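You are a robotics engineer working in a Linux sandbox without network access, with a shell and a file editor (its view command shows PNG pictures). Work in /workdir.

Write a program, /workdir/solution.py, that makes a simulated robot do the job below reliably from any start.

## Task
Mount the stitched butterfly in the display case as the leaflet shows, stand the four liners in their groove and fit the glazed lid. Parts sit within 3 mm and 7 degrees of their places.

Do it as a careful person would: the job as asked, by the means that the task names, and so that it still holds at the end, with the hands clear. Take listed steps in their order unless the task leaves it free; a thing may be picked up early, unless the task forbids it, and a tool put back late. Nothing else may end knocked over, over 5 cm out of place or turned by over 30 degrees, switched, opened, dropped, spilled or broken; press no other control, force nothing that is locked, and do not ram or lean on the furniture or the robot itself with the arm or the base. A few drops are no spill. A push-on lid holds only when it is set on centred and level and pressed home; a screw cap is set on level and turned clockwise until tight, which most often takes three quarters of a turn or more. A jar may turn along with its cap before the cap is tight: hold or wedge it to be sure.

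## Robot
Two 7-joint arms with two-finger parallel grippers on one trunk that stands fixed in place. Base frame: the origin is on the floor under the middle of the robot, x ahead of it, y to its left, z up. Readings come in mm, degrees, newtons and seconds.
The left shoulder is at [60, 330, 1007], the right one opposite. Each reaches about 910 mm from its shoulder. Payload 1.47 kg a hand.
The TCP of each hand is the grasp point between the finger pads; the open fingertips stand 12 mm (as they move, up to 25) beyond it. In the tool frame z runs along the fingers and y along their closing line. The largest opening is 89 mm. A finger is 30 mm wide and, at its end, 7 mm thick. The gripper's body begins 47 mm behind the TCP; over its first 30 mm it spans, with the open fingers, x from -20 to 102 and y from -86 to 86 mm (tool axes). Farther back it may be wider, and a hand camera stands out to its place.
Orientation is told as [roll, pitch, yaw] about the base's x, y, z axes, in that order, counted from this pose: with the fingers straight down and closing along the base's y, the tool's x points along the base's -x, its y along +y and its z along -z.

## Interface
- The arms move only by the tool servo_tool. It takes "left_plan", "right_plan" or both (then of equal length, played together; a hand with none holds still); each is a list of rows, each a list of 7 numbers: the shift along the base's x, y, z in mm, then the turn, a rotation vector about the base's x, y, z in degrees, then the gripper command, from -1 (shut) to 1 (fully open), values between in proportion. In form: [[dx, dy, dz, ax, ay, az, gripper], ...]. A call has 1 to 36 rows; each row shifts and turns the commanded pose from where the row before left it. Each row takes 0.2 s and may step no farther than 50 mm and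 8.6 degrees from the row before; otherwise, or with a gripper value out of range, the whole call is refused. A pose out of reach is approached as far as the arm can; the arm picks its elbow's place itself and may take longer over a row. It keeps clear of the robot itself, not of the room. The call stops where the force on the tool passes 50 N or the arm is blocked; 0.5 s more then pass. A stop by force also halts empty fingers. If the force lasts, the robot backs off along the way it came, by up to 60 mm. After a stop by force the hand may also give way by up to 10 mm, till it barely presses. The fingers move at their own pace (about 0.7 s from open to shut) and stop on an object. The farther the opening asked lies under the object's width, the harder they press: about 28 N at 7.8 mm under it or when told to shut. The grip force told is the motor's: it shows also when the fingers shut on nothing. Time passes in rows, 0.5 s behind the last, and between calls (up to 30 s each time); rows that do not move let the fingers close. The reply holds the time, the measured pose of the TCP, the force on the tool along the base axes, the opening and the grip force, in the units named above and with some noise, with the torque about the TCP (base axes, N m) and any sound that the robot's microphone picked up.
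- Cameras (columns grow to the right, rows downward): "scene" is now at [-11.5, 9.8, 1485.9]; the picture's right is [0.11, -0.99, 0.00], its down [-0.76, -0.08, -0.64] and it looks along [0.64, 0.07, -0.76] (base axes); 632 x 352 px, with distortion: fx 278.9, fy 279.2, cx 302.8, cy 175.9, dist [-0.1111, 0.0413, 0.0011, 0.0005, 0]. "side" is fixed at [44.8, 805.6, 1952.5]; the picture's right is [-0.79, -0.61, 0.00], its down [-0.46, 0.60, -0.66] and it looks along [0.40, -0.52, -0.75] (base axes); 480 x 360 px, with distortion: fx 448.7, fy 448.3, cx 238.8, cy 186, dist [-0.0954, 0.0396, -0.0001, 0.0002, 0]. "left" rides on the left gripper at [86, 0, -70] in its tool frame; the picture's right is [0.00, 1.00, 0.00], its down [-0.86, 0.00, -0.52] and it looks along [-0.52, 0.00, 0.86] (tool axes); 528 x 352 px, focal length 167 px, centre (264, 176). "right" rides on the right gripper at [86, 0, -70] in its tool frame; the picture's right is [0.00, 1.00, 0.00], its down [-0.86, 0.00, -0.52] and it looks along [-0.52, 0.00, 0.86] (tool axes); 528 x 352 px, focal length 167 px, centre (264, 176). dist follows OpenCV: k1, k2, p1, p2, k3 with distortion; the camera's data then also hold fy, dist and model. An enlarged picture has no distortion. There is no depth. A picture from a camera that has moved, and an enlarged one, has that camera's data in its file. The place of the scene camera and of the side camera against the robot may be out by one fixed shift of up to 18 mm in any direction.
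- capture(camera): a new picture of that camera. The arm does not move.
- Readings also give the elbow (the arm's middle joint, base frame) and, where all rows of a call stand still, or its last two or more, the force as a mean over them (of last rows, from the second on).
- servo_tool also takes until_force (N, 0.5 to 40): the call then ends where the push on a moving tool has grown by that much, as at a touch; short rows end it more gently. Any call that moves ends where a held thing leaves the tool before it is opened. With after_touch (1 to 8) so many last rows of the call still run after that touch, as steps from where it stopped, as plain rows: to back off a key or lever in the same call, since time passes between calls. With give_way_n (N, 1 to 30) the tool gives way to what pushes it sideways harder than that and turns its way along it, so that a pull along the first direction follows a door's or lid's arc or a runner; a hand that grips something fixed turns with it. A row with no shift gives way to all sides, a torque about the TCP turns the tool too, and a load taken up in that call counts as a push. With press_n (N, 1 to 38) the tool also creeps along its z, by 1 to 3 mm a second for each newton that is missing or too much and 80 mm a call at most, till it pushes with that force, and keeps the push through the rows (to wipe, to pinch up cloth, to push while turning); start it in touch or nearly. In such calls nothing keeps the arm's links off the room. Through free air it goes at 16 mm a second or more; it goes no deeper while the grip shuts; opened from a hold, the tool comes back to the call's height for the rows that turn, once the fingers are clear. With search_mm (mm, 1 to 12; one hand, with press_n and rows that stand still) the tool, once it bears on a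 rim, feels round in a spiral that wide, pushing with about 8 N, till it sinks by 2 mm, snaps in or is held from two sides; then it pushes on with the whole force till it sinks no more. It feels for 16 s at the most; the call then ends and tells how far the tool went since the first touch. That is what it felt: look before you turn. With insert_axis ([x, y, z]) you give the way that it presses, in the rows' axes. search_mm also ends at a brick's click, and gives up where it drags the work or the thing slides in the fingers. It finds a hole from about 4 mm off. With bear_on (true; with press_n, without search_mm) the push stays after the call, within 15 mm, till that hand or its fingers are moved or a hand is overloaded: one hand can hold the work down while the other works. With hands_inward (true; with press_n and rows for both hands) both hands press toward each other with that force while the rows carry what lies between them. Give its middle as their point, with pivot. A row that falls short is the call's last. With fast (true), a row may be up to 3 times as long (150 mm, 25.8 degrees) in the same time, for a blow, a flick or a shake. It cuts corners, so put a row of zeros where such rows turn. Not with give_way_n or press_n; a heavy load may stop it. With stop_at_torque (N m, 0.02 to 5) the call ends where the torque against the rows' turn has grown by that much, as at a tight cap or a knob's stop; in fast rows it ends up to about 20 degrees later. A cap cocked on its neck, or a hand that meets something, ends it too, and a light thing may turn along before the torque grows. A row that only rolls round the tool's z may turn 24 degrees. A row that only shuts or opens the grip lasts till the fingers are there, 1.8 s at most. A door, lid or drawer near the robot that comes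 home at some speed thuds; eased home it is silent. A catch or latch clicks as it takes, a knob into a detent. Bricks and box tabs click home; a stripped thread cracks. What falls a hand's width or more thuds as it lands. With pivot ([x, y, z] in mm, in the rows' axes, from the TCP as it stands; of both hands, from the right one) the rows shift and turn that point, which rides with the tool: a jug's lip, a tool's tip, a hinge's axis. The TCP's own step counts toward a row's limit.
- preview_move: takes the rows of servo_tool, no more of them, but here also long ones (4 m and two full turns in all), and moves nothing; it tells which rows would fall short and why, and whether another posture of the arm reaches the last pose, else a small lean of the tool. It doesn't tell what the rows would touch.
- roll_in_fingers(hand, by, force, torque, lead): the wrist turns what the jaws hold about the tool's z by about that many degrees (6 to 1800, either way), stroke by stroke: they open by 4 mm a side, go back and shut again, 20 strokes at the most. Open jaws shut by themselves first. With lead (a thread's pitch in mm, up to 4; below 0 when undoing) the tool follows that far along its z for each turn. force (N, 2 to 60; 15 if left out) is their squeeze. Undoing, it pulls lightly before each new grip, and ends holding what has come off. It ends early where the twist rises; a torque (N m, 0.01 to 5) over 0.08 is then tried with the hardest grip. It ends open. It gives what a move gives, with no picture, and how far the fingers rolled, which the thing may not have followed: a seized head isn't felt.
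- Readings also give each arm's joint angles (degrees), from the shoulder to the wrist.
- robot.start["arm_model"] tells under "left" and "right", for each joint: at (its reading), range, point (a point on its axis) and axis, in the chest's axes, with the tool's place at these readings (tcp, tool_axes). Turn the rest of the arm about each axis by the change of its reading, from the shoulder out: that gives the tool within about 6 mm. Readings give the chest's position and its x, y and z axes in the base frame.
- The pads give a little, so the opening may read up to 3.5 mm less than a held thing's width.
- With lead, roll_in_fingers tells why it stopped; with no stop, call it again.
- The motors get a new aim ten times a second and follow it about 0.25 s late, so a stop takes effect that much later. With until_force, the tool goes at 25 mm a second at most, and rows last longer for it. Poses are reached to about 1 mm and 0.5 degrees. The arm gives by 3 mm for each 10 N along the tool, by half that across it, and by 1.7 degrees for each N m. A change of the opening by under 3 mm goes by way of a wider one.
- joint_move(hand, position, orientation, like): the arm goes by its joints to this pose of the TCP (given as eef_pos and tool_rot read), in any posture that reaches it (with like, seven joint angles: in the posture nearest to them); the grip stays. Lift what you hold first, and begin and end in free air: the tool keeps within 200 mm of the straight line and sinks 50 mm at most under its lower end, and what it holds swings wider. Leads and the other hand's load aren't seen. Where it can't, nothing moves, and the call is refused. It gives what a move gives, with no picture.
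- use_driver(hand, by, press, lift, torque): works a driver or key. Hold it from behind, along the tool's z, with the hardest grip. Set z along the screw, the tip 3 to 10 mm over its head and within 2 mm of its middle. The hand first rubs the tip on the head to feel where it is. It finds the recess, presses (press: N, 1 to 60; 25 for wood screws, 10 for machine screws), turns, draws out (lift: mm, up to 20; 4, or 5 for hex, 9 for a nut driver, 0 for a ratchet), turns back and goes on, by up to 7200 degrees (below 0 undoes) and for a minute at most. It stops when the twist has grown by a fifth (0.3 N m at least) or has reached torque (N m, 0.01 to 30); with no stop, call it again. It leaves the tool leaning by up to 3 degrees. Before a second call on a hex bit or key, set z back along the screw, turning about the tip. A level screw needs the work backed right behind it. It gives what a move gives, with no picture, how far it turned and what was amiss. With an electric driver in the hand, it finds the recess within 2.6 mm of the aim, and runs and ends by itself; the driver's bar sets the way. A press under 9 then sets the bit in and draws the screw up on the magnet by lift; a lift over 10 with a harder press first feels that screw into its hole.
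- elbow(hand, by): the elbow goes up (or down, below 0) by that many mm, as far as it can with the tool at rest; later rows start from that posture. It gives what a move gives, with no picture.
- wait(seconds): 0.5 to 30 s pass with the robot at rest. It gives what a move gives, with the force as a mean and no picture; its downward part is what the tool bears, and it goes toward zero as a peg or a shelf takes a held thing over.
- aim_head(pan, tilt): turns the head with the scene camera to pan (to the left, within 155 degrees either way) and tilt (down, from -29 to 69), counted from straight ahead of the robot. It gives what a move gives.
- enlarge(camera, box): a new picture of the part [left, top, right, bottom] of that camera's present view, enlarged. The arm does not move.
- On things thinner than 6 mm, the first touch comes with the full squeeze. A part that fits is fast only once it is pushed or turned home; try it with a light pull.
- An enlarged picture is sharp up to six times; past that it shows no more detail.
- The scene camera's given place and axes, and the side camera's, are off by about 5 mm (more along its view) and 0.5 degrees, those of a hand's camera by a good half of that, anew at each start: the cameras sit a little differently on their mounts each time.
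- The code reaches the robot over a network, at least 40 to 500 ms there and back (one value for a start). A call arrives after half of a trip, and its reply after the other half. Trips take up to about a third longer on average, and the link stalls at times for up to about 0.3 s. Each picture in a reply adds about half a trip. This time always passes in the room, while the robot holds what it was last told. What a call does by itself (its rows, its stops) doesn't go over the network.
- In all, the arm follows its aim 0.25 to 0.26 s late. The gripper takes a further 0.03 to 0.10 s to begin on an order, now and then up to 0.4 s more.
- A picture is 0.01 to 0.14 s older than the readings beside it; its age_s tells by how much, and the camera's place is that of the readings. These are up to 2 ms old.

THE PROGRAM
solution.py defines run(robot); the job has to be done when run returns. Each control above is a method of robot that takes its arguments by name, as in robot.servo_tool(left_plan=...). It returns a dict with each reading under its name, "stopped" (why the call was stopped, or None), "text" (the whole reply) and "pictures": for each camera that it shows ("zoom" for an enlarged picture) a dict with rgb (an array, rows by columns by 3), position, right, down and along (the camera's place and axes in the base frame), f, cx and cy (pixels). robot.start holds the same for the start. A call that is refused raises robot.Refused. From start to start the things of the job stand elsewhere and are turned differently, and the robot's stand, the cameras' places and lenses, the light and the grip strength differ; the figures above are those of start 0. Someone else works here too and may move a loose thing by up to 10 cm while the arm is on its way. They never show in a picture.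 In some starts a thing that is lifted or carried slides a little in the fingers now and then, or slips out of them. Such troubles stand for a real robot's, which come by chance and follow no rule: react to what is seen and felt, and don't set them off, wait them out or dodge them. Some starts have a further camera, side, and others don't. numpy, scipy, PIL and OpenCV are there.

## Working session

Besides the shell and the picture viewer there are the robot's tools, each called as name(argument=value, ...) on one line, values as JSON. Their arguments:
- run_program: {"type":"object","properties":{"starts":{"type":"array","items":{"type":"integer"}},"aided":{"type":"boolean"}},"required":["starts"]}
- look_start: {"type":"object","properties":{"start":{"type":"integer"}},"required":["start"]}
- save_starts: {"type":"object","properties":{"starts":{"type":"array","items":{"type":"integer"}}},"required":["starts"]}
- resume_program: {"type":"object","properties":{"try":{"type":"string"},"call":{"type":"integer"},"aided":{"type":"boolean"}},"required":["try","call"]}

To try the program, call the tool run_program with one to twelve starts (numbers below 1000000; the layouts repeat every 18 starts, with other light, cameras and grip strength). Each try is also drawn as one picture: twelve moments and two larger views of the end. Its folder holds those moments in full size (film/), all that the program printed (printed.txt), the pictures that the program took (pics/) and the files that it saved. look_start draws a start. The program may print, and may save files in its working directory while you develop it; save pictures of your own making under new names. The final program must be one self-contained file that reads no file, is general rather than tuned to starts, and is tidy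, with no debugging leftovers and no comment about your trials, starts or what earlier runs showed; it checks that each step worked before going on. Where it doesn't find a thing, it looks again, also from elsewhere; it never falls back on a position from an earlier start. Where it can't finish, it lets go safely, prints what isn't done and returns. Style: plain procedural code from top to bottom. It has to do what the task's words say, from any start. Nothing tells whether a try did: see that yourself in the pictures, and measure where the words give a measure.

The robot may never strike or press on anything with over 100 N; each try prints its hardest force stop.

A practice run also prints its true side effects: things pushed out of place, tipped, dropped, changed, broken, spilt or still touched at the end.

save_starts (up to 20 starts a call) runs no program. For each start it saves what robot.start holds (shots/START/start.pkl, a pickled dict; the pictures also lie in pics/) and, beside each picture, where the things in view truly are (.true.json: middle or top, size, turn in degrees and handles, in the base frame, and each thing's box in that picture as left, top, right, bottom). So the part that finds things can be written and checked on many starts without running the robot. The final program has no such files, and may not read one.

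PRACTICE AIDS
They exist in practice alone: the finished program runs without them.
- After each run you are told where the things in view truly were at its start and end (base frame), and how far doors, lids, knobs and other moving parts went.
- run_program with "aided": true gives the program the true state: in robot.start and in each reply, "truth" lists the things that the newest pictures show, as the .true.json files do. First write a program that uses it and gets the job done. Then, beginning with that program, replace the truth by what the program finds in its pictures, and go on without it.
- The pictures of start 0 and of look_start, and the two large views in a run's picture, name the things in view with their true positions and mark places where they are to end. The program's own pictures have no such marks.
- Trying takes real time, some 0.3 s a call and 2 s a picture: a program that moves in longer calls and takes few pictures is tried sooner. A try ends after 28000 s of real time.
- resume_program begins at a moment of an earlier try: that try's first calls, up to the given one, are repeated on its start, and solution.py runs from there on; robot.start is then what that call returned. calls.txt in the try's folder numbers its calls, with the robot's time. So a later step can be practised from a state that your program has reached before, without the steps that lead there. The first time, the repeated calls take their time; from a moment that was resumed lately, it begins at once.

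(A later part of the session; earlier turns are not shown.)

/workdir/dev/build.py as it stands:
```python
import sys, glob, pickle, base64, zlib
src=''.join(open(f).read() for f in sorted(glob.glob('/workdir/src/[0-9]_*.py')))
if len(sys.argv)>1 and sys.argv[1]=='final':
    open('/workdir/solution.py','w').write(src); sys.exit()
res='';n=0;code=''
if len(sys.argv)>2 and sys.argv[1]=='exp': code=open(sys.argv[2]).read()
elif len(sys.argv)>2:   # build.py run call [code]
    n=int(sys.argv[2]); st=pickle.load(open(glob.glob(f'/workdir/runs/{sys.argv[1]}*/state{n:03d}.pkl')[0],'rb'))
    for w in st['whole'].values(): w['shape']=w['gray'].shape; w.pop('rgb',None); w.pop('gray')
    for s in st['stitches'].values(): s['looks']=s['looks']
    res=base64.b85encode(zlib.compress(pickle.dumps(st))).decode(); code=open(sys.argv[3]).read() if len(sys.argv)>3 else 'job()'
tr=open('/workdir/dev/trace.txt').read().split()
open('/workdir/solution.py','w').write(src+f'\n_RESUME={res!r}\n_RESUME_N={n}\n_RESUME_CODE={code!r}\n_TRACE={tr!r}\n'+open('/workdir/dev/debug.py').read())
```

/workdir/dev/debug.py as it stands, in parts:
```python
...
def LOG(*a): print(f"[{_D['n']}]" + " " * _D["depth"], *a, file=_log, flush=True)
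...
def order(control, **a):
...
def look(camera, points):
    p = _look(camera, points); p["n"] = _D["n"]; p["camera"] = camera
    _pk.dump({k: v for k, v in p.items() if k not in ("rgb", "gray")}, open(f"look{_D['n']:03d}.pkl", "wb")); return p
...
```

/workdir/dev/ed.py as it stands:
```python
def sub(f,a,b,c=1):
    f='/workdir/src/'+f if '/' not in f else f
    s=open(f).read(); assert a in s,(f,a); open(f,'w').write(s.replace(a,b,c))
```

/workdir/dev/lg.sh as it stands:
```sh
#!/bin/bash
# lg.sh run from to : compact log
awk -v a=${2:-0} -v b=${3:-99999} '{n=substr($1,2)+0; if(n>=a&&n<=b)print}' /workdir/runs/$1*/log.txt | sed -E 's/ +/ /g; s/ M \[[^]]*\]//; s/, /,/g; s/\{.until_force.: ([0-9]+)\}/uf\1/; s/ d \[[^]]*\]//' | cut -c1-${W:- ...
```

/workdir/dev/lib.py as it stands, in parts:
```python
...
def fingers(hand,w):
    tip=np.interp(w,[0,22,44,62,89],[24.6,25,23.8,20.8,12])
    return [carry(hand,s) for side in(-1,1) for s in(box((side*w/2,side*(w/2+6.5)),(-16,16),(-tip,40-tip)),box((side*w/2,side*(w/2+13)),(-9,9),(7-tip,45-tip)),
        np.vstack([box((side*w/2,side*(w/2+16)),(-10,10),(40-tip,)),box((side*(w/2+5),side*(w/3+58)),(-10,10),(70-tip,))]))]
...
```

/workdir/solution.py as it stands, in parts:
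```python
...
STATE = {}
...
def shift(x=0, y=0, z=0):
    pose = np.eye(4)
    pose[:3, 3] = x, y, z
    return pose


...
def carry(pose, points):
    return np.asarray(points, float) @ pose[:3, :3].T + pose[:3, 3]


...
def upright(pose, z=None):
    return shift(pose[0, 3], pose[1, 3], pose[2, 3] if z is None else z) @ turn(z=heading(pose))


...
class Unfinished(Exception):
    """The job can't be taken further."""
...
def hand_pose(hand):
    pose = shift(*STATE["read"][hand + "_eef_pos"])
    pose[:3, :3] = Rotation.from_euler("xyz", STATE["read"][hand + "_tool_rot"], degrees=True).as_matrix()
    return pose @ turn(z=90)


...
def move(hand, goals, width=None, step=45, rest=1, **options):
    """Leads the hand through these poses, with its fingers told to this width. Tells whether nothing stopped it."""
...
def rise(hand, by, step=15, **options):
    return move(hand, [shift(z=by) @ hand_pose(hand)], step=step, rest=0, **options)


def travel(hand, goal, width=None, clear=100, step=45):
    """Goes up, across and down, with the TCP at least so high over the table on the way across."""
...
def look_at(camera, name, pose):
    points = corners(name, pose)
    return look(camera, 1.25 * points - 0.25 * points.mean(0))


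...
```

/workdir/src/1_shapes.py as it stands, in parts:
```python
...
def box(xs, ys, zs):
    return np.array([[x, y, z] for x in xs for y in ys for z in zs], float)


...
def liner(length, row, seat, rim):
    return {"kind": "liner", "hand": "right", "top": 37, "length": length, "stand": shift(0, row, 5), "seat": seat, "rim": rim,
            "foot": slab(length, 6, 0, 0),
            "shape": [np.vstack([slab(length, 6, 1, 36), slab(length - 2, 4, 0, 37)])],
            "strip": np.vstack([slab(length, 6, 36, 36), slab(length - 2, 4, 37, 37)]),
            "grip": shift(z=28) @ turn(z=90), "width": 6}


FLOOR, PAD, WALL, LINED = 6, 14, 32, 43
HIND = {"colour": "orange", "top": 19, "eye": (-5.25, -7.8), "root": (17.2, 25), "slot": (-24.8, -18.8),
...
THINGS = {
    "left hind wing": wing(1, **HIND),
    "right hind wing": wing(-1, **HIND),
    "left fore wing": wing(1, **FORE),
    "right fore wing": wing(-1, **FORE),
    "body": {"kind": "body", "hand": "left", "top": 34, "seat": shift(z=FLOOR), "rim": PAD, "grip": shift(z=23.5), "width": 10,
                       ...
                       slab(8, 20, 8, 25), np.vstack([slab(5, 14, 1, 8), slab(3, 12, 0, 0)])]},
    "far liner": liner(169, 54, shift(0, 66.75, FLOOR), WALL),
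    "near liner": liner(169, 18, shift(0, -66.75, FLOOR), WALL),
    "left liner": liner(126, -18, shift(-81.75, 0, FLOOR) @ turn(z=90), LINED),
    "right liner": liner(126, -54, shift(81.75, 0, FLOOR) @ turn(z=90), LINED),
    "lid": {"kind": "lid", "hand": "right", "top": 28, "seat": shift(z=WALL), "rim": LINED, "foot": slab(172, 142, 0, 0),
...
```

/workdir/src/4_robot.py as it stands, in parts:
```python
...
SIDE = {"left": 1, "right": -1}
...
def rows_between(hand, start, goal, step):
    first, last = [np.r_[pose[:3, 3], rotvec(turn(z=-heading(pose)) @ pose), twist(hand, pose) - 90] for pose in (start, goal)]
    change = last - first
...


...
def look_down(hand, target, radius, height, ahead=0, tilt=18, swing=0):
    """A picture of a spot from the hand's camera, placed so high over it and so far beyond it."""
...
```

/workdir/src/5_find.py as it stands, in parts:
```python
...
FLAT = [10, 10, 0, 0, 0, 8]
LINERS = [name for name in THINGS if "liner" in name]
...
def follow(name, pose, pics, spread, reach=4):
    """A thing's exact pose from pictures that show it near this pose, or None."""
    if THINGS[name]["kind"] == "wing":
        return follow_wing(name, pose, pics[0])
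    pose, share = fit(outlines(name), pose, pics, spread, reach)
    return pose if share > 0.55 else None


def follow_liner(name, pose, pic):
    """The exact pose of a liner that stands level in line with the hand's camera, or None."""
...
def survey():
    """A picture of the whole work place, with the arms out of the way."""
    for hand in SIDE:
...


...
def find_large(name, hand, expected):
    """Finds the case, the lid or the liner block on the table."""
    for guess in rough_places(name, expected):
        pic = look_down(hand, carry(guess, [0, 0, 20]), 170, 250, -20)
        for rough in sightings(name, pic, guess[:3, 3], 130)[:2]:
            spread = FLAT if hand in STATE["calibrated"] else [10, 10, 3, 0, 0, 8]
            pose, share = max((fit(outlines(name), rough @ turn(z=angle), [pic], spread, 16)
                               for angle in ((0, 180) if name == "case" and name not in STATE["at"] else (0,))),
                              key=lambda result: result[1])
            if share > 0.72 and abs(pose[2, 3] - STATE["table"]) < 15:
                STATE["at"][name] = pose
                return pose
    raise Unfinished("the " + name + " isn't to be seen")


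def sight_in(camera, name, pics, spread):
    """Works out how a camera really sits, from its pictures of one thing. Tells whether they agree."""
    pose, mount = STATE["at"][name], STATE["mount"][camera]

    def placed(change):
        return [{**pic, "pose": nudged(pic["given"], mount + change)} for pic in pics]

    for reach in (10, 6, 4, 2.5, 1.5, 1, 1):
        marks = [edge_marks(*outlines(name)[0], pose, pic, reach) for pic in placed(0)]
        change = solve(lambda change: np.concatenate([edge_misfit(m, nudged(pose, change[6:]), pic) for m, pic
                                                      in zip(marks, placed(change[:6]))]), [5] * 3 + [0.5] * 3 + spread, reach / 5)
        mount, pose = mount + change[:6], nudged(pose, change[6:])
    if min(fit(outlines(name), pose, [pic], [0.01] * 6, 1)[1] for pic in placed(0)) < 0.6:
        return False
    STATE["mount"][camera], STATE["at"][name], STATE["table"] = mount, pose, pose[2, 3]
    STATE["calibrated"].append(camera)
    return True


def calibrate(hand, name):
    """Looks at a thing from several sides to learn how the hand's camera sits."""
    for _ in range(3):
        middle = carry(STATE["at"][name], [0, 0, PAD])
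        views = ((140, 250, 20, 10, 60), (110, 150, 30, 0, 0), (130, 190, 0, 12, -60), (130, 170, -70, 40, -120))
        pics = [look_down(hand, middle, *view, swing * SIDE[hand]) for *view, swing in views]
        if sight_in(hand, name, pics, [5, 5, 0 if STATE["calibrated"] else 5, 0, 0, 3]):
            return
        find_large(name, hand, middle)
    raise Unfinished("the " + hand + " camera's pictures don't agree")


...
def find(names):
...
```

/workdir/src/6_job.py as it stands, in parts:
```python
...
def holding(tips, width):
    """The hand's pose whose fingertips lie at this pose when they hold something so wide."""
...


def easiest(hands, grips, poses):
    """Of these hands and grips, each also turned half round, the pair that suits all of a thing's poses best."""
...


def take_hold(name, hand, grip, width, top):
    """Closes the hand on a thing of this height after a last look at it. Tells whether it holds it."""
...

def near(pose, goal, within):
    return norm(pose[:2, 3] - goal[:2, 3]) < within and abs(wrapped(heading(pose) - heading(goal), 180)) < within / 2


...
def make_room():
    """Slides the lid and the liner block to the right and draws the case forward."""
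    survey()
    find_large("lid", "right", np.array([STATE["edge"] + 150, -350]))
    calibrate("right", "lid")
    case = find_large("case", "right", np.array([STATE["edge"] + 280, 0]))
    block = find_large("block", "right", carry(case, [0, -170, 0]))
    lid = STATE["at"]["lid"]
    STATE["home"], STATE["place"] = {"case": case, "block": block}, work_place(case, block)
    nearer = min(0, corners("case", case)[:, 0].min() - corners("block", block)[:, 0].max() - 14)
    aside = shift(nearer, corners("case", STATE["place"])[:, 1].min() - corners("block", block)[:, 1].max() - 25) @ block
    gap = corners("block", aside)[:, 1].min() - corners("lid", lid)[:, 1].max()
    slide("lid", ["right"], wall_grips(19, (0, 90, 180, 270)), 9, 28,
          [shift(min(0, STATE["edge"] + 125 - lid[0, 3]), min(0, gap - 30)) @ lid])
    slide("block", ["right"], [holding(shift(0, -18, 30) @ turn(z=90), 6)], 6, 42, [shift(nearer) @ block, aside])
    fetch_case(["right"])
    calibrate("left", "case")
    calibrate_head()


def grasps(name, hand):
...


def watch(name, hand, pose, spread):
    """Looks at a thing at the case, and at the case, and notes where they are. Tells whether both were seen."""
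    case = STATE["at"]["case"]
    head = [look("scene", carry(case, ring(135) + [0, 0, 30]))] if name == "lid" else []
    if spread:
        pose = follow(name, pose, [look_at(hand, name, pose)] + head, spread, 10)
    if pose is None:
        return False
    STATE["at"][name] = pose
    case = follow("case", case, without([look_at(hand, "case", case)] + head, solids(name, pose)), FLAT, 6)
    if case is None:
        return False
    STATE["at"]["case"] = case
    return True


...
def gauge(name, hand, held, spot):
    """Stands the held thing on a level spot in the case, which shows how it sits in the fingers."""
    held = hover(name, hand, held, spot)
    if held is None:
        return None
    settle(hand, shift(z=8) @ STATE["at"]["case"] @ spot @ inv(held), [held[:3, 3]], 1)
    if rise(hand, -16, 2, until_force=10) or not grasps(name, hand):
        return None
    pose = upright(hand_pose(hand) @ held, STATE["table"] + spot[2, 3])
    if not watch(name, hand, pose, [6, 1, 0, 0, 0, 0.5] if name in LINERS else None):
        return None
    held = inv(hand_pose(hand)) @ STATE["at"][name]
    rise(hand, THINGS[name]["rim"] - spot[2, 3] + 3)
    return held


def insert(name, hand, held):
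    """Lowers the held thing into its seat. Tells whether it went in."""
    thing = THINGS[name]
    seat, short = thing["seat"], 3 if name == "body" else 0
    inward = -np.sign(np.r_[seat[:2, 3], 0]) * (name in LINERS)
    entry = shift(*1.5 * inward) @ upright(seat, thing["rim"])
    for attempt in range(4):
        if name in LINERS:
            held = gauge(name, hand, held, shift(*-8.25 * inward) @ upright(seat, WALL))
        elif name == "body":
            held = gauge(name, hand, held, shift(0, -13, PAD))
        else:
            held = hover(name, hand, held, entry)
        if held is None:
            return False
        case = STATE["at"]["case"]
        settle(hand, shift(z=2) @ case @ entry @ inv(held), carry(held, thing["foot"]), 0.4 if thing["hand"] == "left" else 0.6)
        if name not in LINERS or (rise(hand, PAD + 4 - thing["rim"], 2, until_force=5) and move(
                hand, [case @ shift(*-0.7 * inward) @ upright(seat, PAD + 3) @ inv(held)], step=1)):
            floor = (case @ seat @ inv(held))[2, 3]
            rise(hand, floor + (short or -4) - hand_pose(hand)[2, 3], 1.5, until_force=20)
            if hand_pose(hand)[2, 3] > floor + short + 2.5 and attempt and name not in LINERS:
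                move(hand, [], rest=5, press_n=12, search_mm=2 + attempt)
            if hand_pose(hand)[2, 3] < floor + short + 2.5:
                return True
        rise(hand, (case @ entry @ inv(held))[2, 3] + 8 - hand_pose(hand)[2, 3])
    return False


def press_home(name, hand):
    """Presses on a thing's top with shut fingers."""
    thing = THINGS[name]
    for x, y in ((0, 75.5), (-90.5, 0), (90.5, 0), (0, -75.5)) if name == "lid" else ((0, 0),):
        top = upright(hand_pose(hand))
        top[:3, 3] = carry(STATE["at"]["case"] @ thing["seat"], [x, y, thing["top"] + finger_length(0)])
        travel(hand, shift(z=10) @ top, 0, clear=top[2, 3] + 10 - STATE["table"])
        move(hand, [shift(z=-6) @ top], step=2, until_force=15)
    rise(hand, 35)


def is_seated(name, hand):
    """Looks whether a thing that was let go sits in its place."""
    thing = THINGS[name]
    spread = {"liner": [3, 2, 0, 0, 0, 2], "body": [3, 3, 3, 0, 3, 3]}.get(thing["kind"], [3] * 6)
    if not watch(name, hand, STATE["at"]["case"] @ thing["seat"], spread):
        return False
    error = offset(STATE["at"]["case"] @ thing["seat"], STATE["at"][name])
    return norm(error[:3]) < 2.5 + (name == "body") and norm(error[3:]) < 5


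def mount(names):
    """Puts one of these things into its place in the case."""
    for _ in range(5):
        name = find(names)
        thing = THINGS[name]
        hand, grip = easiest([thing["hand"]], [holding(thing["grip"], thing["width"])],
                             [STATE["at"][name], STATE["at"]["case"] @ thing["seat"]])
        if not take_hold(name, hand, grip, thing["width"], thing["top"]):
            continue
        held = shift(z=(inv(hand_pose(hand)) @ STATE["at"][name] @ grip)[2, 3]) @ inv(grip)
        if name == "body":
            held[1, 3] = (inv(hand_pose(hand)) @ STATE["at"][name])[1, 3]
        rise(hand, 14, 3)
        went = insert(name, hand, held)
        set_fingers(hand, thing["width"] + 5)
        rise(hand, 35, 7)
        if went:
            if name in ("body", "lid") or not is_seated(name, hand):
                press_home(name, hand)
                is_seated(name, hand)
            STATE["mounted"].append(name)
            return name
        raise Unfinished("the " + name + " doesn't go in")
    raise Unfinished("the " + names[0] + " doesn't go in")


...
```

```bash
cd /workdir/dev; cat > /tmp/p.py <<'E'
from ed import sub
sub('1_shapes.py','"stand": shift(0, row, 5)','"stand": shift(0, row, GROOVE)')
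sub('1_shapes.py','FLOOR, PAD, WALL, LINED = 6, 14, 32, 43','GROOVE, FLOOR, PAD, WALL, LINED = 4.5, 6, 14, 32, 42')
for a in ('shift(0, 66.75, FLOOR)','shift(0, -66.75, FLOOR)','shift(-81.75, 0, FLOOR)','shift(81.75, 0, FLOOR)'): sub('1_shapes.py',a,a.replace('FLOOR','GROOVE'))
sub('5_find.py','''    """A thing's exact pose from pictures that show it near this pose, or None."""
''','''    """A thing's exact pose from pictures that show it near this pose, or None."""
''')
sub('5_find.py','spread = FLAT if hand in STATE["calibrated"] else [10, 10, 3, 0, 0, 8]','spread = FLAT if hand in STATE["calibrated"] else [10, 10, 3, 0, 0, 8]')
sub('5_find.py','[5, 5, 0 if STATE["calibrated"] else 5, 0, 0, 3]','[5, 5, 0, 0, 0, 3]')
sub('5_find.py','''    pose, mount = STATE["at"][name], STATE["mount"][camera]
''','''    pose, mount = upright(STATE["at"][name], STATE["table"]), STATE["mount"][camera]
''')
sub('5_find.py','STATE["mount"][camera], STATE["at"][name], STATE["table"] = mount, pose, pose[2, 3]','STATE["mount"][camera], STATE["at"][name] = mount, pose')
sub('6_job.py','''def near(pose''','''def feel(hand, spot, force, within):
    """Lowers the shut fingers onto a spot, given as a pose. Gives how much higher they met something, or None."""
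    goal = holding(spot, 0)
    travel(hand, shift(z=within + 2) @ goal, 0, clear=goal[2, 3] + within + 2 - STATE["table"])
    if move(hand, [shift(z=-within - force / 2) @ goal], step=2, until_force=force):
        return None
    return hand_pose(hand)[2, 3] + 0.3 - goal[2, 3]


def measure_table():
    """Learns the table's height by touching the lid."""
    for _ in range(3):
        lid = find_large("lid", "right", np.array([STATE["edge"] + 150, -350]))
        hand, spot = easiest(["right"], [shift(0, side * 75.5, THINGS["lid"]["top"]) for side in (-1, 1)], [lid])
        higher = feel(hand, lid @ spot, 4, 12)
        rise(hand, 40)
        if higher is not None and abs(higher) < 10:
            STATE["table"] = lid[2, 3] + higher
            return
    raise Unfinished("the lid isn't to be felt")


def near(pose''')
sub('6_job.py','''    find_large("lid", "right", np.array([STATE["edge"] + 150, -350]))
    calibrate''','''    measure_table()
    calibrate''')
sub('6_job.py','''    if spread:
        pose = follow(name, pose, [look_at(hand, name, pose)] + head, spread, 10)
''','''    if spread == "liner":
        pose = follow_liner(name, pose, look_at(hand, name, pose))
    elif spread:
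        pose = follow(name, pose, [look_at(hand, name, pose)] + head, spread, 2.5 if name in LINERS else 10)
''')
sub('6_job.py','rise(hand, -16, 2, until_force=10)','rise(hand, -20, 2, until_force=8)')
sub('6_job.py','[6, 1, 0, 0, 0, 0.5] if name in LINERS else None','"liner" if name in LINERS else None')
sub('6_job.py','''            rise(hand, floor + (short or -4) - hand_pose(hand)[2, 3], 1.5, until_force=20)
            if hand_pose(hand)[2, 3] > floor + short + 2.5 and attempt and name not in LINERS:
                move(hand, [], rest=5, press_n=12, search_mm=2 + attempt)''','''            rise(hand, floor + 1.5 * short - 4 - hand_pose(hand)[2, 3], 1.5, until_force=20)
            if hand_pose(hand)[2, 3] > floor + short + 2.5 and name not in LINERS:
                move(hand, [], rest=5, press_n=12, search_mm=2 + attempt)''')
s=open('/workdir/src/6_job.py').read()
a=s.index('def press_home'); b=s.index('def is_seated')
sub('6_job.py',s[a:b],'''def press_home(name, hand):
    """Presses on a thing's top with shut fingers. Tells whether the top is at the right height."""
    thing, heights = THINGS[name], []
    for x, y in ((0, 75.5), (-90.5, 0), (90.5, 0), (0, -75.5)) if name == "lid" else ((0, 0),):
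        spot = upright(hand_pose(hand))
        spot[:3, 3] = carry(STATE["at"]["case"] @ thing["seat"], [x, y, thing["top"]])
        heights.append(feel(hand, spot, 15, 9))
    rise(hand, 35)
    return all(higher is not None and abs(higher) < 2 for higher in heights)


''')
sub('6_job.py','"body": [3, 3, 3, 0, 3, 3]','"body": [3, 3, 0, 0, 3, 3]')
sub('6_job.py','norm(error[:3]) < 2.5 + (name == "body")','norm(error[:3]) < 2.5')
sub('6_job.py','''            if name in ("body", "lid") or not is_seated(name, hand):
                press_home(name, hand)
                is_seated(name, hand)
''','''            if name in ("body", "lid") or name in LINERS or not is_seated(name, hand):
                press_home(name, hand)
                is_seated(name, hand)
''')
sub('6_job.py','''        raise Unfinished("the " + name + " doesn't go in")
''','''        if grasped:
            raise Unfinished("the " + name + " doesn't go in")
''')
sub('6_job.py','''        went = insert(name, hand, held)
''','''        went = insert(name, hand, held)
        grasped = grasps(name, hand)
''')
E
python3 /tmp/p.py && echo "make_room find_large slide take_hold calibrate calibrate_head mount find_part identify_body identify_wing hover gauge insert press_home is_seated put_back push feel measure_table" > trace.txt; python3 build.py; python3 -c "import ast;ast.parse(open('/workdir/solution.py').read())"; grep -n "def slide" -A3 ../src/6_job.py; grep -n '"block", \["right"\]' ../src/6_job.py
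```

```text
42:def slide(name, hands, grips, width, top, way):
43-    """Drags a thing along the table through these poses, and looks whether it got there."""
44-    for _ in range(5):
45-        pose = STATE["at"][name]
100:    slide("block", ["right"], [holding(shift(0, -18, 30) @ turn(z=90), 6)], 6, 42, [shift(nearer) @ block, aside])Traceback (most recent call last):
  File "/tmp/p.py", line 1, in <module>
    from ed import sub
ModuleNotFoundError: No module named 'ed'
```

```bash
cd /workdir/dev; PYTHONPATH=/workdir/dev python3 /tmp/p.py && echo "make_room find_large slide take_hold calibrate calibrate_head mount find_part identify_body identify_wing hover gauge insert press_home is_seated put_back push feel measure_table" > trace.txt; python3 build.py; python3 -c "import ast;ast.parse(open('/workdir/solution.py').read())"; grep -c "def feel" ../solution.py
```

```text
1
```

run_program(starts=[38,43,45,47], aided=true)

```text
start 38: the program ran to its end; ended at 258 s after 150 calls; force stops 0; side effects: none; picture: runs/015_start38/film.png
truly, at the start (base frame, mm): display case middle [676.0, -83.0, 756.0], turned -91.0 degrees; hind wing middle [662.0, 185.0, 750.0], turned 25.0 degrees; fore wing middle [563.0, 115.0, 759.0], turned -92.0 degrees; hind wing middle [475.0, 235.0, 755.0], turned -92.0 degrees; fore wing middle [566.0, 217.0, 759.0], turned -92.0 degrees; butterfly body middle [657.0, 99.0, 757.0], turned 146.0 degrees; long liner middle [562.0, -85.0, 763.0], turned -90.0 degrees; long liner middle [526.0, -85.0, 763.0], turned -90.0 degrees; short liner middle [490.0, -85.0, 763.0], turned -90.0 degrees; short liner middle [454.0, -85.0, 763.0], turned -90.0 degrees; glazed lid middle [576.0, -390.0, 754.0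], turned -93.0 degrees; wing board middle [519.0, 167.0, 747.0], turned -92.0 degrees; liner block middle [508.0, -85.0, 747.0], turned -90.0 degrees; embroidery hoop middle [754.0, 188.0, 744.0], turned -20.0 degrees
truly, at the end (base frame, mm): display case middle [546.0, -93.0, 756.0], turned -92.0 degrees; hind wing middle [527.0, -68.0, 755.0], turned -92.0 degrees; fore wing middle [570.0, -58.0, 759.0], turned -91.0 degrees; hind wing middle [525.0, -118.0, 755.0], turned -92.0 degrees; fore wing middle [558.0, 113.0, 765.0], turned -84.0 degrees; butterfly body middle [657.0, 99.0, 757.0], turned 146.0 degrees; long liner middle [561.0, -307.0, 763.0], turned -89.0 degrees; long liner middle [525.0, -308.0, 763.0], turned -89.0 degrees; short liner middle [489.0, -310.0, 763.0], turned -90.0 degrees; short liner middle [453.0, -308.0, 763.0], turned -90.0 degrees; glazed lid middle [525.0, -532.0, 754.0], turned -93.0 degrees; wing board middle [519.0, 167.0, 747.0], turned -92.0 degrees; embroidery hoop middle [754.0, 188.0, 744.0], turned -20.0 degrees; butterfly leaflet middle [880.0, -85.0, 873.0], turned -90.0 degrees; liner block middle [507.0, -308.0, 747.0], turned -90.0 degrees; lint roller middle [710.0, 410.0, 766.0], turned -85.0 degrees
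Not done: the right fore wing doesn't go in
calls 150 real 476 sim 257.5 mounted 3

start 43: the program ran to its end; ended at 541 s after 267 calls; force stops 0; side effects: none; picture: runs/015_start43/film.png
truly, at the start (base frame, mm): display case middle [631.0, 4.0, 756.0], turned -94.0 degrees; hind wing middle [441.0, 174.0, 755.0], turned -81.0 degrees; fore wing middle [619.0, 234.0, 753.0], turned -148.0 degrees; hind wing middle [421.0, 304.0, 755.0], turned -81.0 degrees; fore wing middle [515.0, 304.0, 759.0], turned -81.0 degrees; butterfly body middle [435.0, 240.0, 763.0], turned -81.0 degrees; long liner middle [512.0, 15.0, 763.0], turned -90.0 degrees; long liner middle [476.0, 15.0, 763.0], turned -90.0 degrees; short liner middle [440.0, 15.0, 763.0], turned -90.0 degrees; short liner middle [404.0, 15.0, 763.0], turned -90.0 degrees; glazed lid middle [507.0, -248.0, 754.0], turned 104.0 degrees; wing board middle [477.0, 246.0, 747.0], turned -81.0 degrees; liner block middle [458.0, 15.0, 747.0], turned -90.0 degrees; embroidery hoop middle [704.0, 288.0, 744.0], turned -20.0 degrees; lint roller middle [660.0, 510.0, 766.0], turned -85.0 degrees; sponge middle [750.0, 460.0, 756.0]
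truly, at the end (base frame, mm): display case middle [589.0, -6.0, 756.0], turned -93.0 degrees; hind wing middle [571.0, 20.0, 755.0], turned -93.0 degrees; fore wing middle [614.0, 29.0, 759.0], turned -94.0 degrees; hind wing middle [568.0, -30.0, 755.0], turned -94.0 degrees; fore wing middle [610.0, -44.0, 759.0], turned -92.0 degrees; butterfly body middle [469.0, 174.0, 759.0], turned -61.0 degrees; long liner middle [510.0, -219.0, 763.0], turned -89.0 degrees; long liner middle [473.0, -220.0, 763.0], turned -89.0 degrees; short liner middle [438.0, -223.0, 763.0], turned -89.0 degrees; short liner middle [402.0, -221.0, 763.0], turned -89.0 degrees; glazed lid middle [470.0, -462.0, 754.0], turned 104.0 degrees; liner block middle [456.0, -221.0, 747.0], turned -89.0 degrees; wing board middle [477.0, 246.0, 747.0], turned -81.0 degrees; butterfly leaflet middle [850.0, 6.0, 873.0], turned -94.0 degrees; embroidery hoop middle [704.0, 288.0, 744.0], turned -20.0 degrees
Not done: the body isn't to be seen
calls 267 real 949 sim 540.0 mounted 4

start 45: the program ran to its end; ended at 571 s after 344 calls; force stops 0; side effects: none; picture: runs/015_start45/film.png
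truly, at the start (base frame, mm): display case middle [625.0, -63.0, 756.0], turned -88.0 degrees; hind wing middle [449.0, 141.0, 755.0], turned -91.0 degrees; fore wing middle [612.0, 134.0, 753.0], turned 3.0 degrees; hind wing middle [452.0, 273.0, 755.0], turned -91.0 degrees; fore wing middle [544.0, 256.0, 759.0], turned -91.0 degrees; butterfly body middle [454.0, 207.0, 763.0], turned -91.0 degrees; long liner middle [510.0, -35.0, 763.0], turned -89.0 degrees; long liner middle [474.0, -36.0, 763.0], turned -89.0 degrees; short liner middle [438.0, -36.0, 763.0], turned -89.0 degrees; short liner middle [402.0, -37.0, 763.0], turned -89.0 degrees; glazed lid middle [467.0, -296.0, 754.0], turned -93.0 degrees; wing board middle [497.0, 206.0, 747.0], turned -91.0 degrees; liner block middle [456.0, -36.0, 747.0], turned -89.0 degrees; embroidery hoop middle [704.0, 238.0, 744.0], turned -20.0 degrees; lint roller middle [660.0, 460.0, 766.0], turned -85.0 degrees
truly, at the end (base frame, mm): display case middle [625.0, -64.0, 756.0], turned -88.0 degrees; hind wing middle [604.0, -40.0, 755.0], turned -88.0 degrees; fore wing middle [647.0, -27.0, 759.0], turned -88.0 degrees; hind wing middle [606.0, -89.0, 755.0], turned -89.0 degrees; fore wing middle [649.0, -100.0, 759.0], turned -89.0 degrees; butterfly body middle [622.0, -64.0, 763.0], turned -88.0 degrees; long liner middle [691.0, -63.0, 763.0], turned -88.0 degrees; long liner middle [558.0, -66.0, 763.0], turned -88.0 degrees; short liner middle [622.0, 17.0, 763.0], turned 2.0 degrees; short liner middle [627.0, -146.0, 763.0], turned 2.0 degrees; glazed lid middle [625.0, -64.0, 786.0], turned -88.0 degrees; wing board middle [497.0, 206.0, 747.0], turned -91.0 degrees; lint roller middle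 [660.0, 460.0, 766.0], turned -85.0 degrees
calls 344 real 1197 sim 571.3 mounted 10

start 47: the program ran to its end; ended at 374 s after 226 calls; force stops 0; side effects: none; picture: runs/015_start47/film.png
truly, at the start (base frame, mm): display case middle [778.0, -49.0, 756.0], turned -90.0 degrees; hind wing middle [599.0, 139.0, 755.0], turned -90.0 degrees; fore wing middle [755.0, 143.0, 753.0], turned -119.0 degrees; hind wing middle [599.0, 271.0, 755.0], turned -90.0 degrees; fore wing middle [691.0, 256.0, 759.0], turned -90.0 degrees; butterfly body middle [602.0, 205.0, 763.0], turned -90.0 degrees; long liner middle [662.0, -35.0, 763.0], turned -90.0 degrees; long liner middle [626.0, -35.0, 763.0], turned -90.0 degrees; short liner middle [590.0, -35.0, 763.0], turned -90.0 degrees; short liner middle [554.0, -35.0, 763.0], turned -90.0 degrees; glazed lid middle [639.0, -360.0, 754.0], turned -97.0 degrees; liner block middle [608.0, -35.0, 747.0], turned -90.0 degrees
truly, at the end (base frame, mm): display case middle [576.0, -58.0, 756.0], turned -91.0 degrees; hind wing middle [557.0, -33.0, 755.0], turned -91.0 degrees; fore wing middle [600.0, -22.0, 759.0], turned -91.0 degrees; hind wing middle [556.0, -82.0, 755.0], turned -91.0 degrees; fore wing middle [599.0, -95.0, 759.0], turned -90.0 degrees; butterfly body middle [573.0, -58.0, 763.0], turned -90.0 degrees; long liner middle [651.0, -58.0, 790.0], turned -90.0 degrees; long liner middle [624.0, -275.0, 763.0], turned -89.0 degrees; short liner middle [588.0, -277.0, 763.0], turned -90.0 degrees; short liner middle [552.0, -276.0, 763.0], turned -90.0 degrees; glazed lid middle [606.0, -503.0, 754.0], turned -97.0 degrees; liner block middle [606.0, -275.0, 747.0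], turned -89.0 degrees; wing board middle [645.0, 205.0, 747.0], turned -90.0 degrees; butterfly leaflet middle [980.0, -35.0, 873.0], turned -90.0 degrees; embroidery hoop middle [854.0, 238.0, 744.0], turned -20.0 degrees
truly, parts that move: top drawer unit drawer slides from 0 (shut) to 455 (open) mm: 0 at the start, 0 to 0 on the way, 0 at the end
Not done: the far liner doesn't go in
calls 226 real 733 sim 373.8 mounted 5
```

```bash
cd /workdir/dev; cat > lq.sh <<'E'
#!/bin/bash
W=${W:-230} /workdir/dev/lg.sh $1 $2 $3 | sed -E 's/ J \[[^]]*\]//; s/stopped in row [0-9]+ \((left|right) hand\): //' | grep -v "fit .*share 0.[0-4]"
E
chmod +x lq.sh; ./lq.sh 015_start38 132 150; echo; ./lq.sh 015_start47 208 230; echo; ./lq.sh 015_start43 5 16
```

```text
[132] . l 5 [ 0. 0. 35.] g42 (566.0,-56.3,821.4|-42.8,0.9) F [0.1,0.0,0.7] w 42.7 0.0
[132] > is_seated left fore wing left
[133] T display case[546,-93,756]y-92t0 hind wing[527,-68,755]y-92t0 fore wing[570,-58,759]y-91t0 hind wing[525,-118,755]y-92t0
[134] fit case [134] (546.5,-94.0,740.1|-91.1,0.0) share 0.92
[134] < is_seated True [ 0.28 -0.02 0.95 0.12 0.19 0.37]
[134] < mount left fore wing 
[134] > mount [right fore wing]
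[134] > find_part [right fore wing]
[135] . l 11 [-75.5 212.9 146.3] g89 (491.5,158.4,965.0|-89.8,17.9) F [0.0,-0.2,-0.3] w 88.7 0.1
[136] > identify_wing [right fore wing] (565.2,215.9,740.1|-40.0,0.0)
[137] . l 5 [ -1.3 75.2 -123.8] g89 (490.3,231.6,844.2|-102.9,13.9) F [-0.8,0.1,0.0] w 88.7 0.0
[139] . l 3 [ 68.9 -13.6 9.9] g89 (558.1,217.3,851.2|-102.9,4.0) F [0.4,0.1,1.4] w 88.7 0.1
[140] < identify_wing [right fore wing,(565.5,216.5,746.6|-91.4,0.6)] 
[140] < find_part [right fore wing,(565.5,216.5,746.6|-91.4,0.6)] 
[140] > take_hold right fore wing left (-0.2,-2.7,44.7|-48.0,0.0) 37.50 26
[141] . l 7 [ 4.2 -0.4 -45.5] g51 (562.4,216.1,807.4|-139.4,0.4) F [0.1,0.1,-0.3] w 50.8 0.1
[143] . l 3 [-0.7 1. -5.4] g51 (562.0,217.3,802.5|-139.4,0.5) F [-0.8,0.9,-0.7] w 50.8 0.1
[144] . l 4 [ -0.3 -0.2 -11. ] g51 uf5 (561.3,218.2,791.1|-139.4,0.4) F [-0.5,0.6,0.3] w 50.8 0.0
[145] . l 3 [0. 0. 0.] g28 (561.4,218.4,791.8|-139.4,0.5) F [0.2,0.6,-0.1] w 38.0 28.0
[145] < take_hold True 
[146] . l 5 [ 0. 0. 14.] g28 (560.8,218.3,806.5|-139.4,0.5) F [-0.4,-0.5,-0.4] w 38.0 27.8
[146] > insert right fore wing left (-1.9,2.0,-45.0|48.0,0.0)
[146] > hover right fore wing left (-1.9,2.0,-45.0|48.0,0.0) (38.1,22.6,14.0|0.0,0.0)
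[147] . l 17 [ 5. -350.6 0.6] g28 (564.2,-25.2,840.9|-139.4,0.3) F [-0.1,-1.5,0.4] w 28.6 0.0 the held thing left the tool; the commanded pose is now the measured one
[148] T fore wing[558,113,765]y-84t40
[148] < hover None 
[148] < insert False 
[149] . l 3 [0. 0. 0.] g42 (565.2,-22.4,841.8|-139.2,0.4) F [-1.2,-0.9,-0.2] w 42.6 0.2
[150] . l 5 [ 0. 0. 35.] g42 (565.7,-22.3,875.9|-139.2,0.4) F [-0.1,-0.1,1.0] w 42.6 0.0

[208] . l 2 [ 1.4 -4.2 -8.7] g0 (574.1,-58.7,816.0|-89.4,0.2) F [0.1,0.0,1.0] w 0.0 22.3
[209] . l 15 [ 0.3 1.3 -27.9] g0 uf15 (574.2,-59.7,804.4|-89.1,0.1) F [-0.5,0.8,1.1] w 0.0 22.9 TOUCH
[209] < feel 0.10 
[210] . l 3 [ 0. 0. 35.] g0 (573.3,-59.1,838.2|-89.1,0.1) F [0.0,-0.8,-0.4] w 0.0 21.7
[210] < press_home True 
[210] > is_seated body left
[211] T display case[576,-58,756]y-91t0 hind wing[557,-33,755]y-91t0 fore wing[600,-22,759]y-91t0 hind wing[556,-82,755]y-91t0 fore wing[599,-95,759]y-90t0 butterfly body[573,-58,763]y-90t0
[211] fit body [211] (574.6,-57.9,746.0|-90.2,0.3) share 0.83
[212] fit case [212] (575.3,-58.3,740.0|-90.2,0.0) share 0.98
[212] < is_seated True [-0.45 -0.66 -0.01 -0.01 0.34 -0.01]
[212] < mount body 
[212] > mount [far liner]
[212] > find_large block right [ 605.9 -274.74 740. ]
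[213] . l 2 [ 0. 0. 71.8] g0 (574.1,-60.0,910.4|-89.0,0.2) F [0.2,-0.4,0.0] w 0.0 22.5
[214] . joint_move [-21.7,-31.2,1.1,136.8,0.8,74.4,-20.8] (359.9,440.7,1020.5|-89.8,0.2) t 354.6
[215] . r 7 [ 164.4 164.9 -103.2] g89 (523.1,-274.0,917.4|-89.8,18.0) F [0.3,0.2,-0.4] w 89.0 0.2
[216] fit block [216] (605.3,-275.2,740.0|-89.2,0.0) share 0.96
[216] < find_large (605.3,-275.2,740.0|-89.2,0.0) 
[216] > take_hold far liner right (0.0,0.0,52.7|90.0,0.0) 6 37
[217] . r 16 [ 136.2 -0.4 -102.2] g19 (659.4,-274.8,814.6|0.5,0.2) F [-0.7,0.8,0.3] w 19.1 0.0
[218] fit farliner [218] (660.3,-273.7,744.5|-89.0,0.0) share 0.88
[219] . r 3 [ 0.9 1.1 -3.4] g19 (661.0,-273.8,811.4|1.0,0.3) F [-0.2,-0.7,-0.1] w 19.1 0.2
[220] . r 5 [ -0.7 0.1 -14.2] g19 uf5 (660.5,-273.6,797.0|1.0,0.2) F [-0.3,-0.2,0.1] w 19.1 0.0
[221] . r 3 [0. 0. 0.] g0 (660.4,-273.6,797.1|1.0,0.2) F [-1.4,-0.1,0.4] w 5.9 27.1
[221] < take_hold True 
[222] . r 5 [ 0. 0. 14.] g0 (659.8,-274.1,811.7|1.0,0.2) F [-0.1,0.6,0.5] w 5.9 27.1
[222] > insert far liner right (0.0,0.0,-52.6|-90.0,0.0)
[222] > gauge far liner right (0.0,0.0,-52.6|-90.0,0.0) (0.0,75.0,32.0|0.0,0.0)
[222] > hover far liner right (0.0,0.0,-52.6|-90.0,0.0) (0.0,75.0,32.0|0.0,0.0)
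[223] . r 12 [ -9.5 215.6 20.9] g0 (650.7,-56.9,831.6|-0.0,0.3) F [1.0,0.7,0.1] w 5.9 27.4
[224] T long liner[651,-57,797]y-90t1 short liner[588,-277,763]y-90t0 short liner[552,-276,763]y-90t0
[224] fit case [224] (574.5,-57.9,740.0|-90.7,0.0) share 0.54
[224] < hover None 
[224] < gauge None 
[224] < insert False 
[225] . r 3 [0. 0. 0.] g11 (650.9,-56.9,831.4|-0.0,0.3) F [-0.6,0.1,-0.3] w 10.8 0.1
[226] . r 5 [ 0. 0. 35.] g11 (650.5,-57.9,867.9|-0.0,0.2) F [0.3,0.4,-0.2] w 10.8 0.1

[5] T display case[631,4,756]y-94t0 hind wing[441,174,755]y-81t0 fore wing[619,234,753]y-148t0 hind wing[421,304,755]y-81t0 fore wing[515,304,759]y-81t0 butterfly body[435,240,763]y-81t0 long liner[512,15,763]y-90t0 long liner[476
[5] > measure_table
[5] > find_large lid right [ 492. -350.]
[6] . r 7 [ 55.5 212.1 -103.2] g89 (414.8,-229.2,919.8|-90.2,18.0) F [0.0,0.6,-1.0] w 88.8 0.0
[7] T liner block[458,15,747]y-90t0
[7] fit lid [7] (507.6,-249.5,741.5|-76.3,0.0) share 0.95
[7] < find_large (507.6,-249.5,741.5|-76.3,0.0) 
[7] > feel right (434.2,-267.3,769.5|-76.3,0.0) 4 12
[8] . r 5 [ 19.4 -38.1 -111.7] g0 (434.0,-265.9,807.3|-75.9,0.4) F [-0.6,0.8,-0.7] w 0.1 22.7
[9] . r 15 [ 0.2 -1.4 -27.2] g0 uf4 (433.9,-266.8,792.1|-76.4,0.4) F [-0.8,-0.1,1.0] w 0.1 23.0 TOUCH
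[9] < feel -1.69 
[10] . r 3 [ 0. 0. 40.] g0 (435.2,-265.6,831.2|-76.3,0.3) F [-0.6,-0.4,-0.5] w 0.1 22.2
[10] > calibrate right lid
[11] . r 13 [45.6 62.3 91. ] g89 (478.2,-203.6,923.3|-150.4,9.9) F [0.1,0.0,0.9] w 88.8 0.0
[12] T glazed lid[508,-248,754]y104t0 wool pressing mat[790,-420,746]y-90t0 butterfly leaflet[830,15,873]y-90t0
[13] . r 11 [-27.4 -46. -87.1] g89 (453.3,-249.0,836.9|-89.8,0.1) F [-0.3,0.4,-0.7] w 88.8 0.1
[15] . r 11 [ 19.2 -61.6 22.8] g89 (471.3,-312.2,859.7|-30.0,12.1) F [-0.9,0.4,-0.2] w 88.8 0.2
```

```bash
cd /workdir/dev; grep -n "> mount" ../runs/015_start43/log.txt; ./lq.sh 015_start43 178 200 | cut -c1-260
```

```text
97:[66] > mount [left hind wing,right hind wing]
134:[93] > mount [right hind wing]
167:[116] > mount [left fore wing,right fore wing]
203:[142] > mount [right fore wing]
235:[164] > mount [body]
[178] . l 15 [ 136.8 -243.5 3.2] g1 (519.8,88.3,841.8|-87.7,0.4) F [0.0,-1.6,-0.5] w 0.3 23.0 the held thing left the tool; the commanded pose is now the measured one
[178] < hover None 
[178] < gauge None 
[178] < insert False 
[179] . l 3 [0. 0. 0.] g15 (519.9,91.1,842.1|-87.5,0.4) F [-0.9,0.2,0.1] w 14.7 0.0
[180] . l 5 [ 0. 0. 35.] g15 (520.5,91.6,876.4|-87.5,0.3) F [0.6,0.8,-0.6] w 14.7 0.0
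[180] > find_part [body]
[181] . l 7 [-146. 147.2 90.5] g89 (374.4,237.2,968.2|-90.0,18.0) F [0.8,-0.1,0.7] w 88.7 0.1
[182] T butterfly body[469,174,759]y-61t87
[182] > identify_body (474.3,166.9,739.8|-150.0,0.0) pic
[183] . l 6 [ 28.4 -43.4 -134.7] g89 (404.9,192.8,833.9|-111.8,14.2) F [-0.5,-0.5,1.3] w 88.7 0.1
[185] . l 4 [ 63.7 -25.1 12.8] g89 (465.8,167.8,847.1|-111.8,3.7) F [-0.5,0.1,-0.5] w 88.7 0.1
[186] fit body [184,186] (463.4,189.5,759.6|-61.3,92.0) share 0.58
[186] fit body [184,186] (490.5,140.4,755.4|-62.0,82.3) share 0.52
[186] fit body [184,186] (463.3,189.5,759.6|-61.0,91.8) share 0.61
[186] fit body [184,186] (490.6,140.2,757.7|-61.9,87.1) share 0.50
[186] < identify_body [body,(463.3,189.5,759.6|-61.0,91.8)] 
[186] < find_part [body,(463.3,189.5,759.6|-61.0,91.8)] 
[186] > take_hold body left (0.0,0.0,48.3|0.0,0.0) 10 34
[187] . l 21 [ 20.9 -20.5 -69.5] g23 (485.9,151.4,838.1|-63.8,86.8) F [0.5,0.1,-0.6] w 22.9 0.0 left hand out of reach,approached as far as the arm can: row 18 (row 18: the arm is stretched; short by 3.
[188] . l 2 [ 0. 0. 71.7] g23 (485.4,149.8,911.3|-63.8,87.0) F [-0.5,0.2,-0.4] w 22.9 0.0
[189] . joint_move [-21.8,-31.3,1.2,136.9,0.9,74.3,-20.9] (360.3,440.4,1020.2|-89.8,0.3) t 383.2
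[189] < take_hold False 
[189] > find_part [body]
[190] . l 7 [ 41.2 -251. -53.3] g89 (400.4,191.9,964.1|-90.1,17.8) F [0.5,0.5,-0.7] w 88.8 0.0
[191] > identify_body (475.3,165.5,739.8|-150.0,0.0) pic
[192] . l 6 [ 2.8 1.7 -130.6] g89 (404.0,190.7,836.9|-111.8,14.0) F [0.4,-0.4,0.0] w 88.8 0.1
[194] . l 4 [ 64.9 -23.2 9.8] g89 (469.2,166.8,847.0|-111.4,4.0) F [0.0,-0.3,0.4] w 88.8 0.1
[195] fit body [193,195] (463.5,189.8,755.3|-63.8,85.0) share 0.52
[195] fit body [193,195] (463.3,189.7,759.7|-62.0,93.3) share 0.56
[195] > identify_body (353.3,207.5,739.8|-80.0,0.0) pic
[196] . l 7 [-190.8 71.4 -13.5] g89 (278.1,237.5,831.9|-113.0,14.0) F [-0.1,-0.5,-0.4] w 88.8 0.0
[198] . l 4 [ 65.4 -26.7 14.8] g89 (343.3,211.7,846.5|-113.1,4.0) F [-0.2,-0.4,0.2] w 88.8 0.1
[199] > identify_body (603.3,49.5,739.8|-150.0,0.0) pic
[200] . l 8 [ 194.7 -130.1 -13. ] g89 (535.2,81.7,835.3|-117.0,14.0) F [1.3,-0.2,-0.7] w 88.8 0.1
```

```bash
cd /workdir/dev; cat > e2.py <<'E'
make_room()
rng = np.random.default_rng(int(abs(STATE["home"]["case"][0, 3] * 7)))
def snap():
    survey()
    look("scene", carry(STATE["at"]["case"], box((-330, 330), (-130, 130), (0, 40))))
def drop(names, frac):
    name = find(names); thing = THINGS[name]
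    hand, grip = easiest([thing["hand"]], [holding(thing["grip"], thing["width"])], [STATE["at"][name], STATE["at"]["case"] @ thing["seat"]])
    if not take_hold(name, hand, grip, thing["width"], thing["top"]): return
    rise(hand, 14, 3)
    a = hand_pose(hand); a[2, 3] = STATE["table"] + 48 + grip[2, 3]
    b = STATE["at"]["case"] @ thing["seat"] @ grip; b[2, 3] = a[2, 3]
    move(hand, [a], step=15)
    rows = rows_between(hand, a, b, 15); k = int(frac * len(rows))
    g = lambda w: float(np.clip(w / 44.5 - 1, -1, 1))
    order("servo_tool", **{hand + "_plan": [[*map(float, r), g(thing["width"] + (14 if i >= k else -9))] for i, r in enumerate(rows[:k + 4])][:36]})
    STATE["width"][hand] = thing["width"] + 14
    spot = a[:3, 3] + (b[:3, 3] - a[:3, 3]) * (k + 1) / len(rows); spot[2] = STATE["table"] + 20
    LOG("DROP", name, round(frac, 2), spot)
    snap()
    r = 130 if name in LINERS or name == "lid" else 80
    look_down(hand, spot, 190, 300, 0)
    look_down(hand, spot, r, 220, -30, 20, 0); look_down(hand, spot, r, 220, 70, 4, 0); look_down(hand, spot + [0, 0, 0], r, 220, 70, 4, 70 * -SIDE[hand])
snap()
todo = [([n], None) for n in LINERS] + [(["lid"], None), (["body"], None), (["left hind wing", "right hind wing"], None), (["left fore wing", "right fore wing"], None)]
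for names, _ in todo:
    try: drop(names, rng.uniform(0.05, 0.75))
    except Unfinished as e: LOG("UNF", e)
E
python3 build.py exp e2.py
```

```text
(no output)
```

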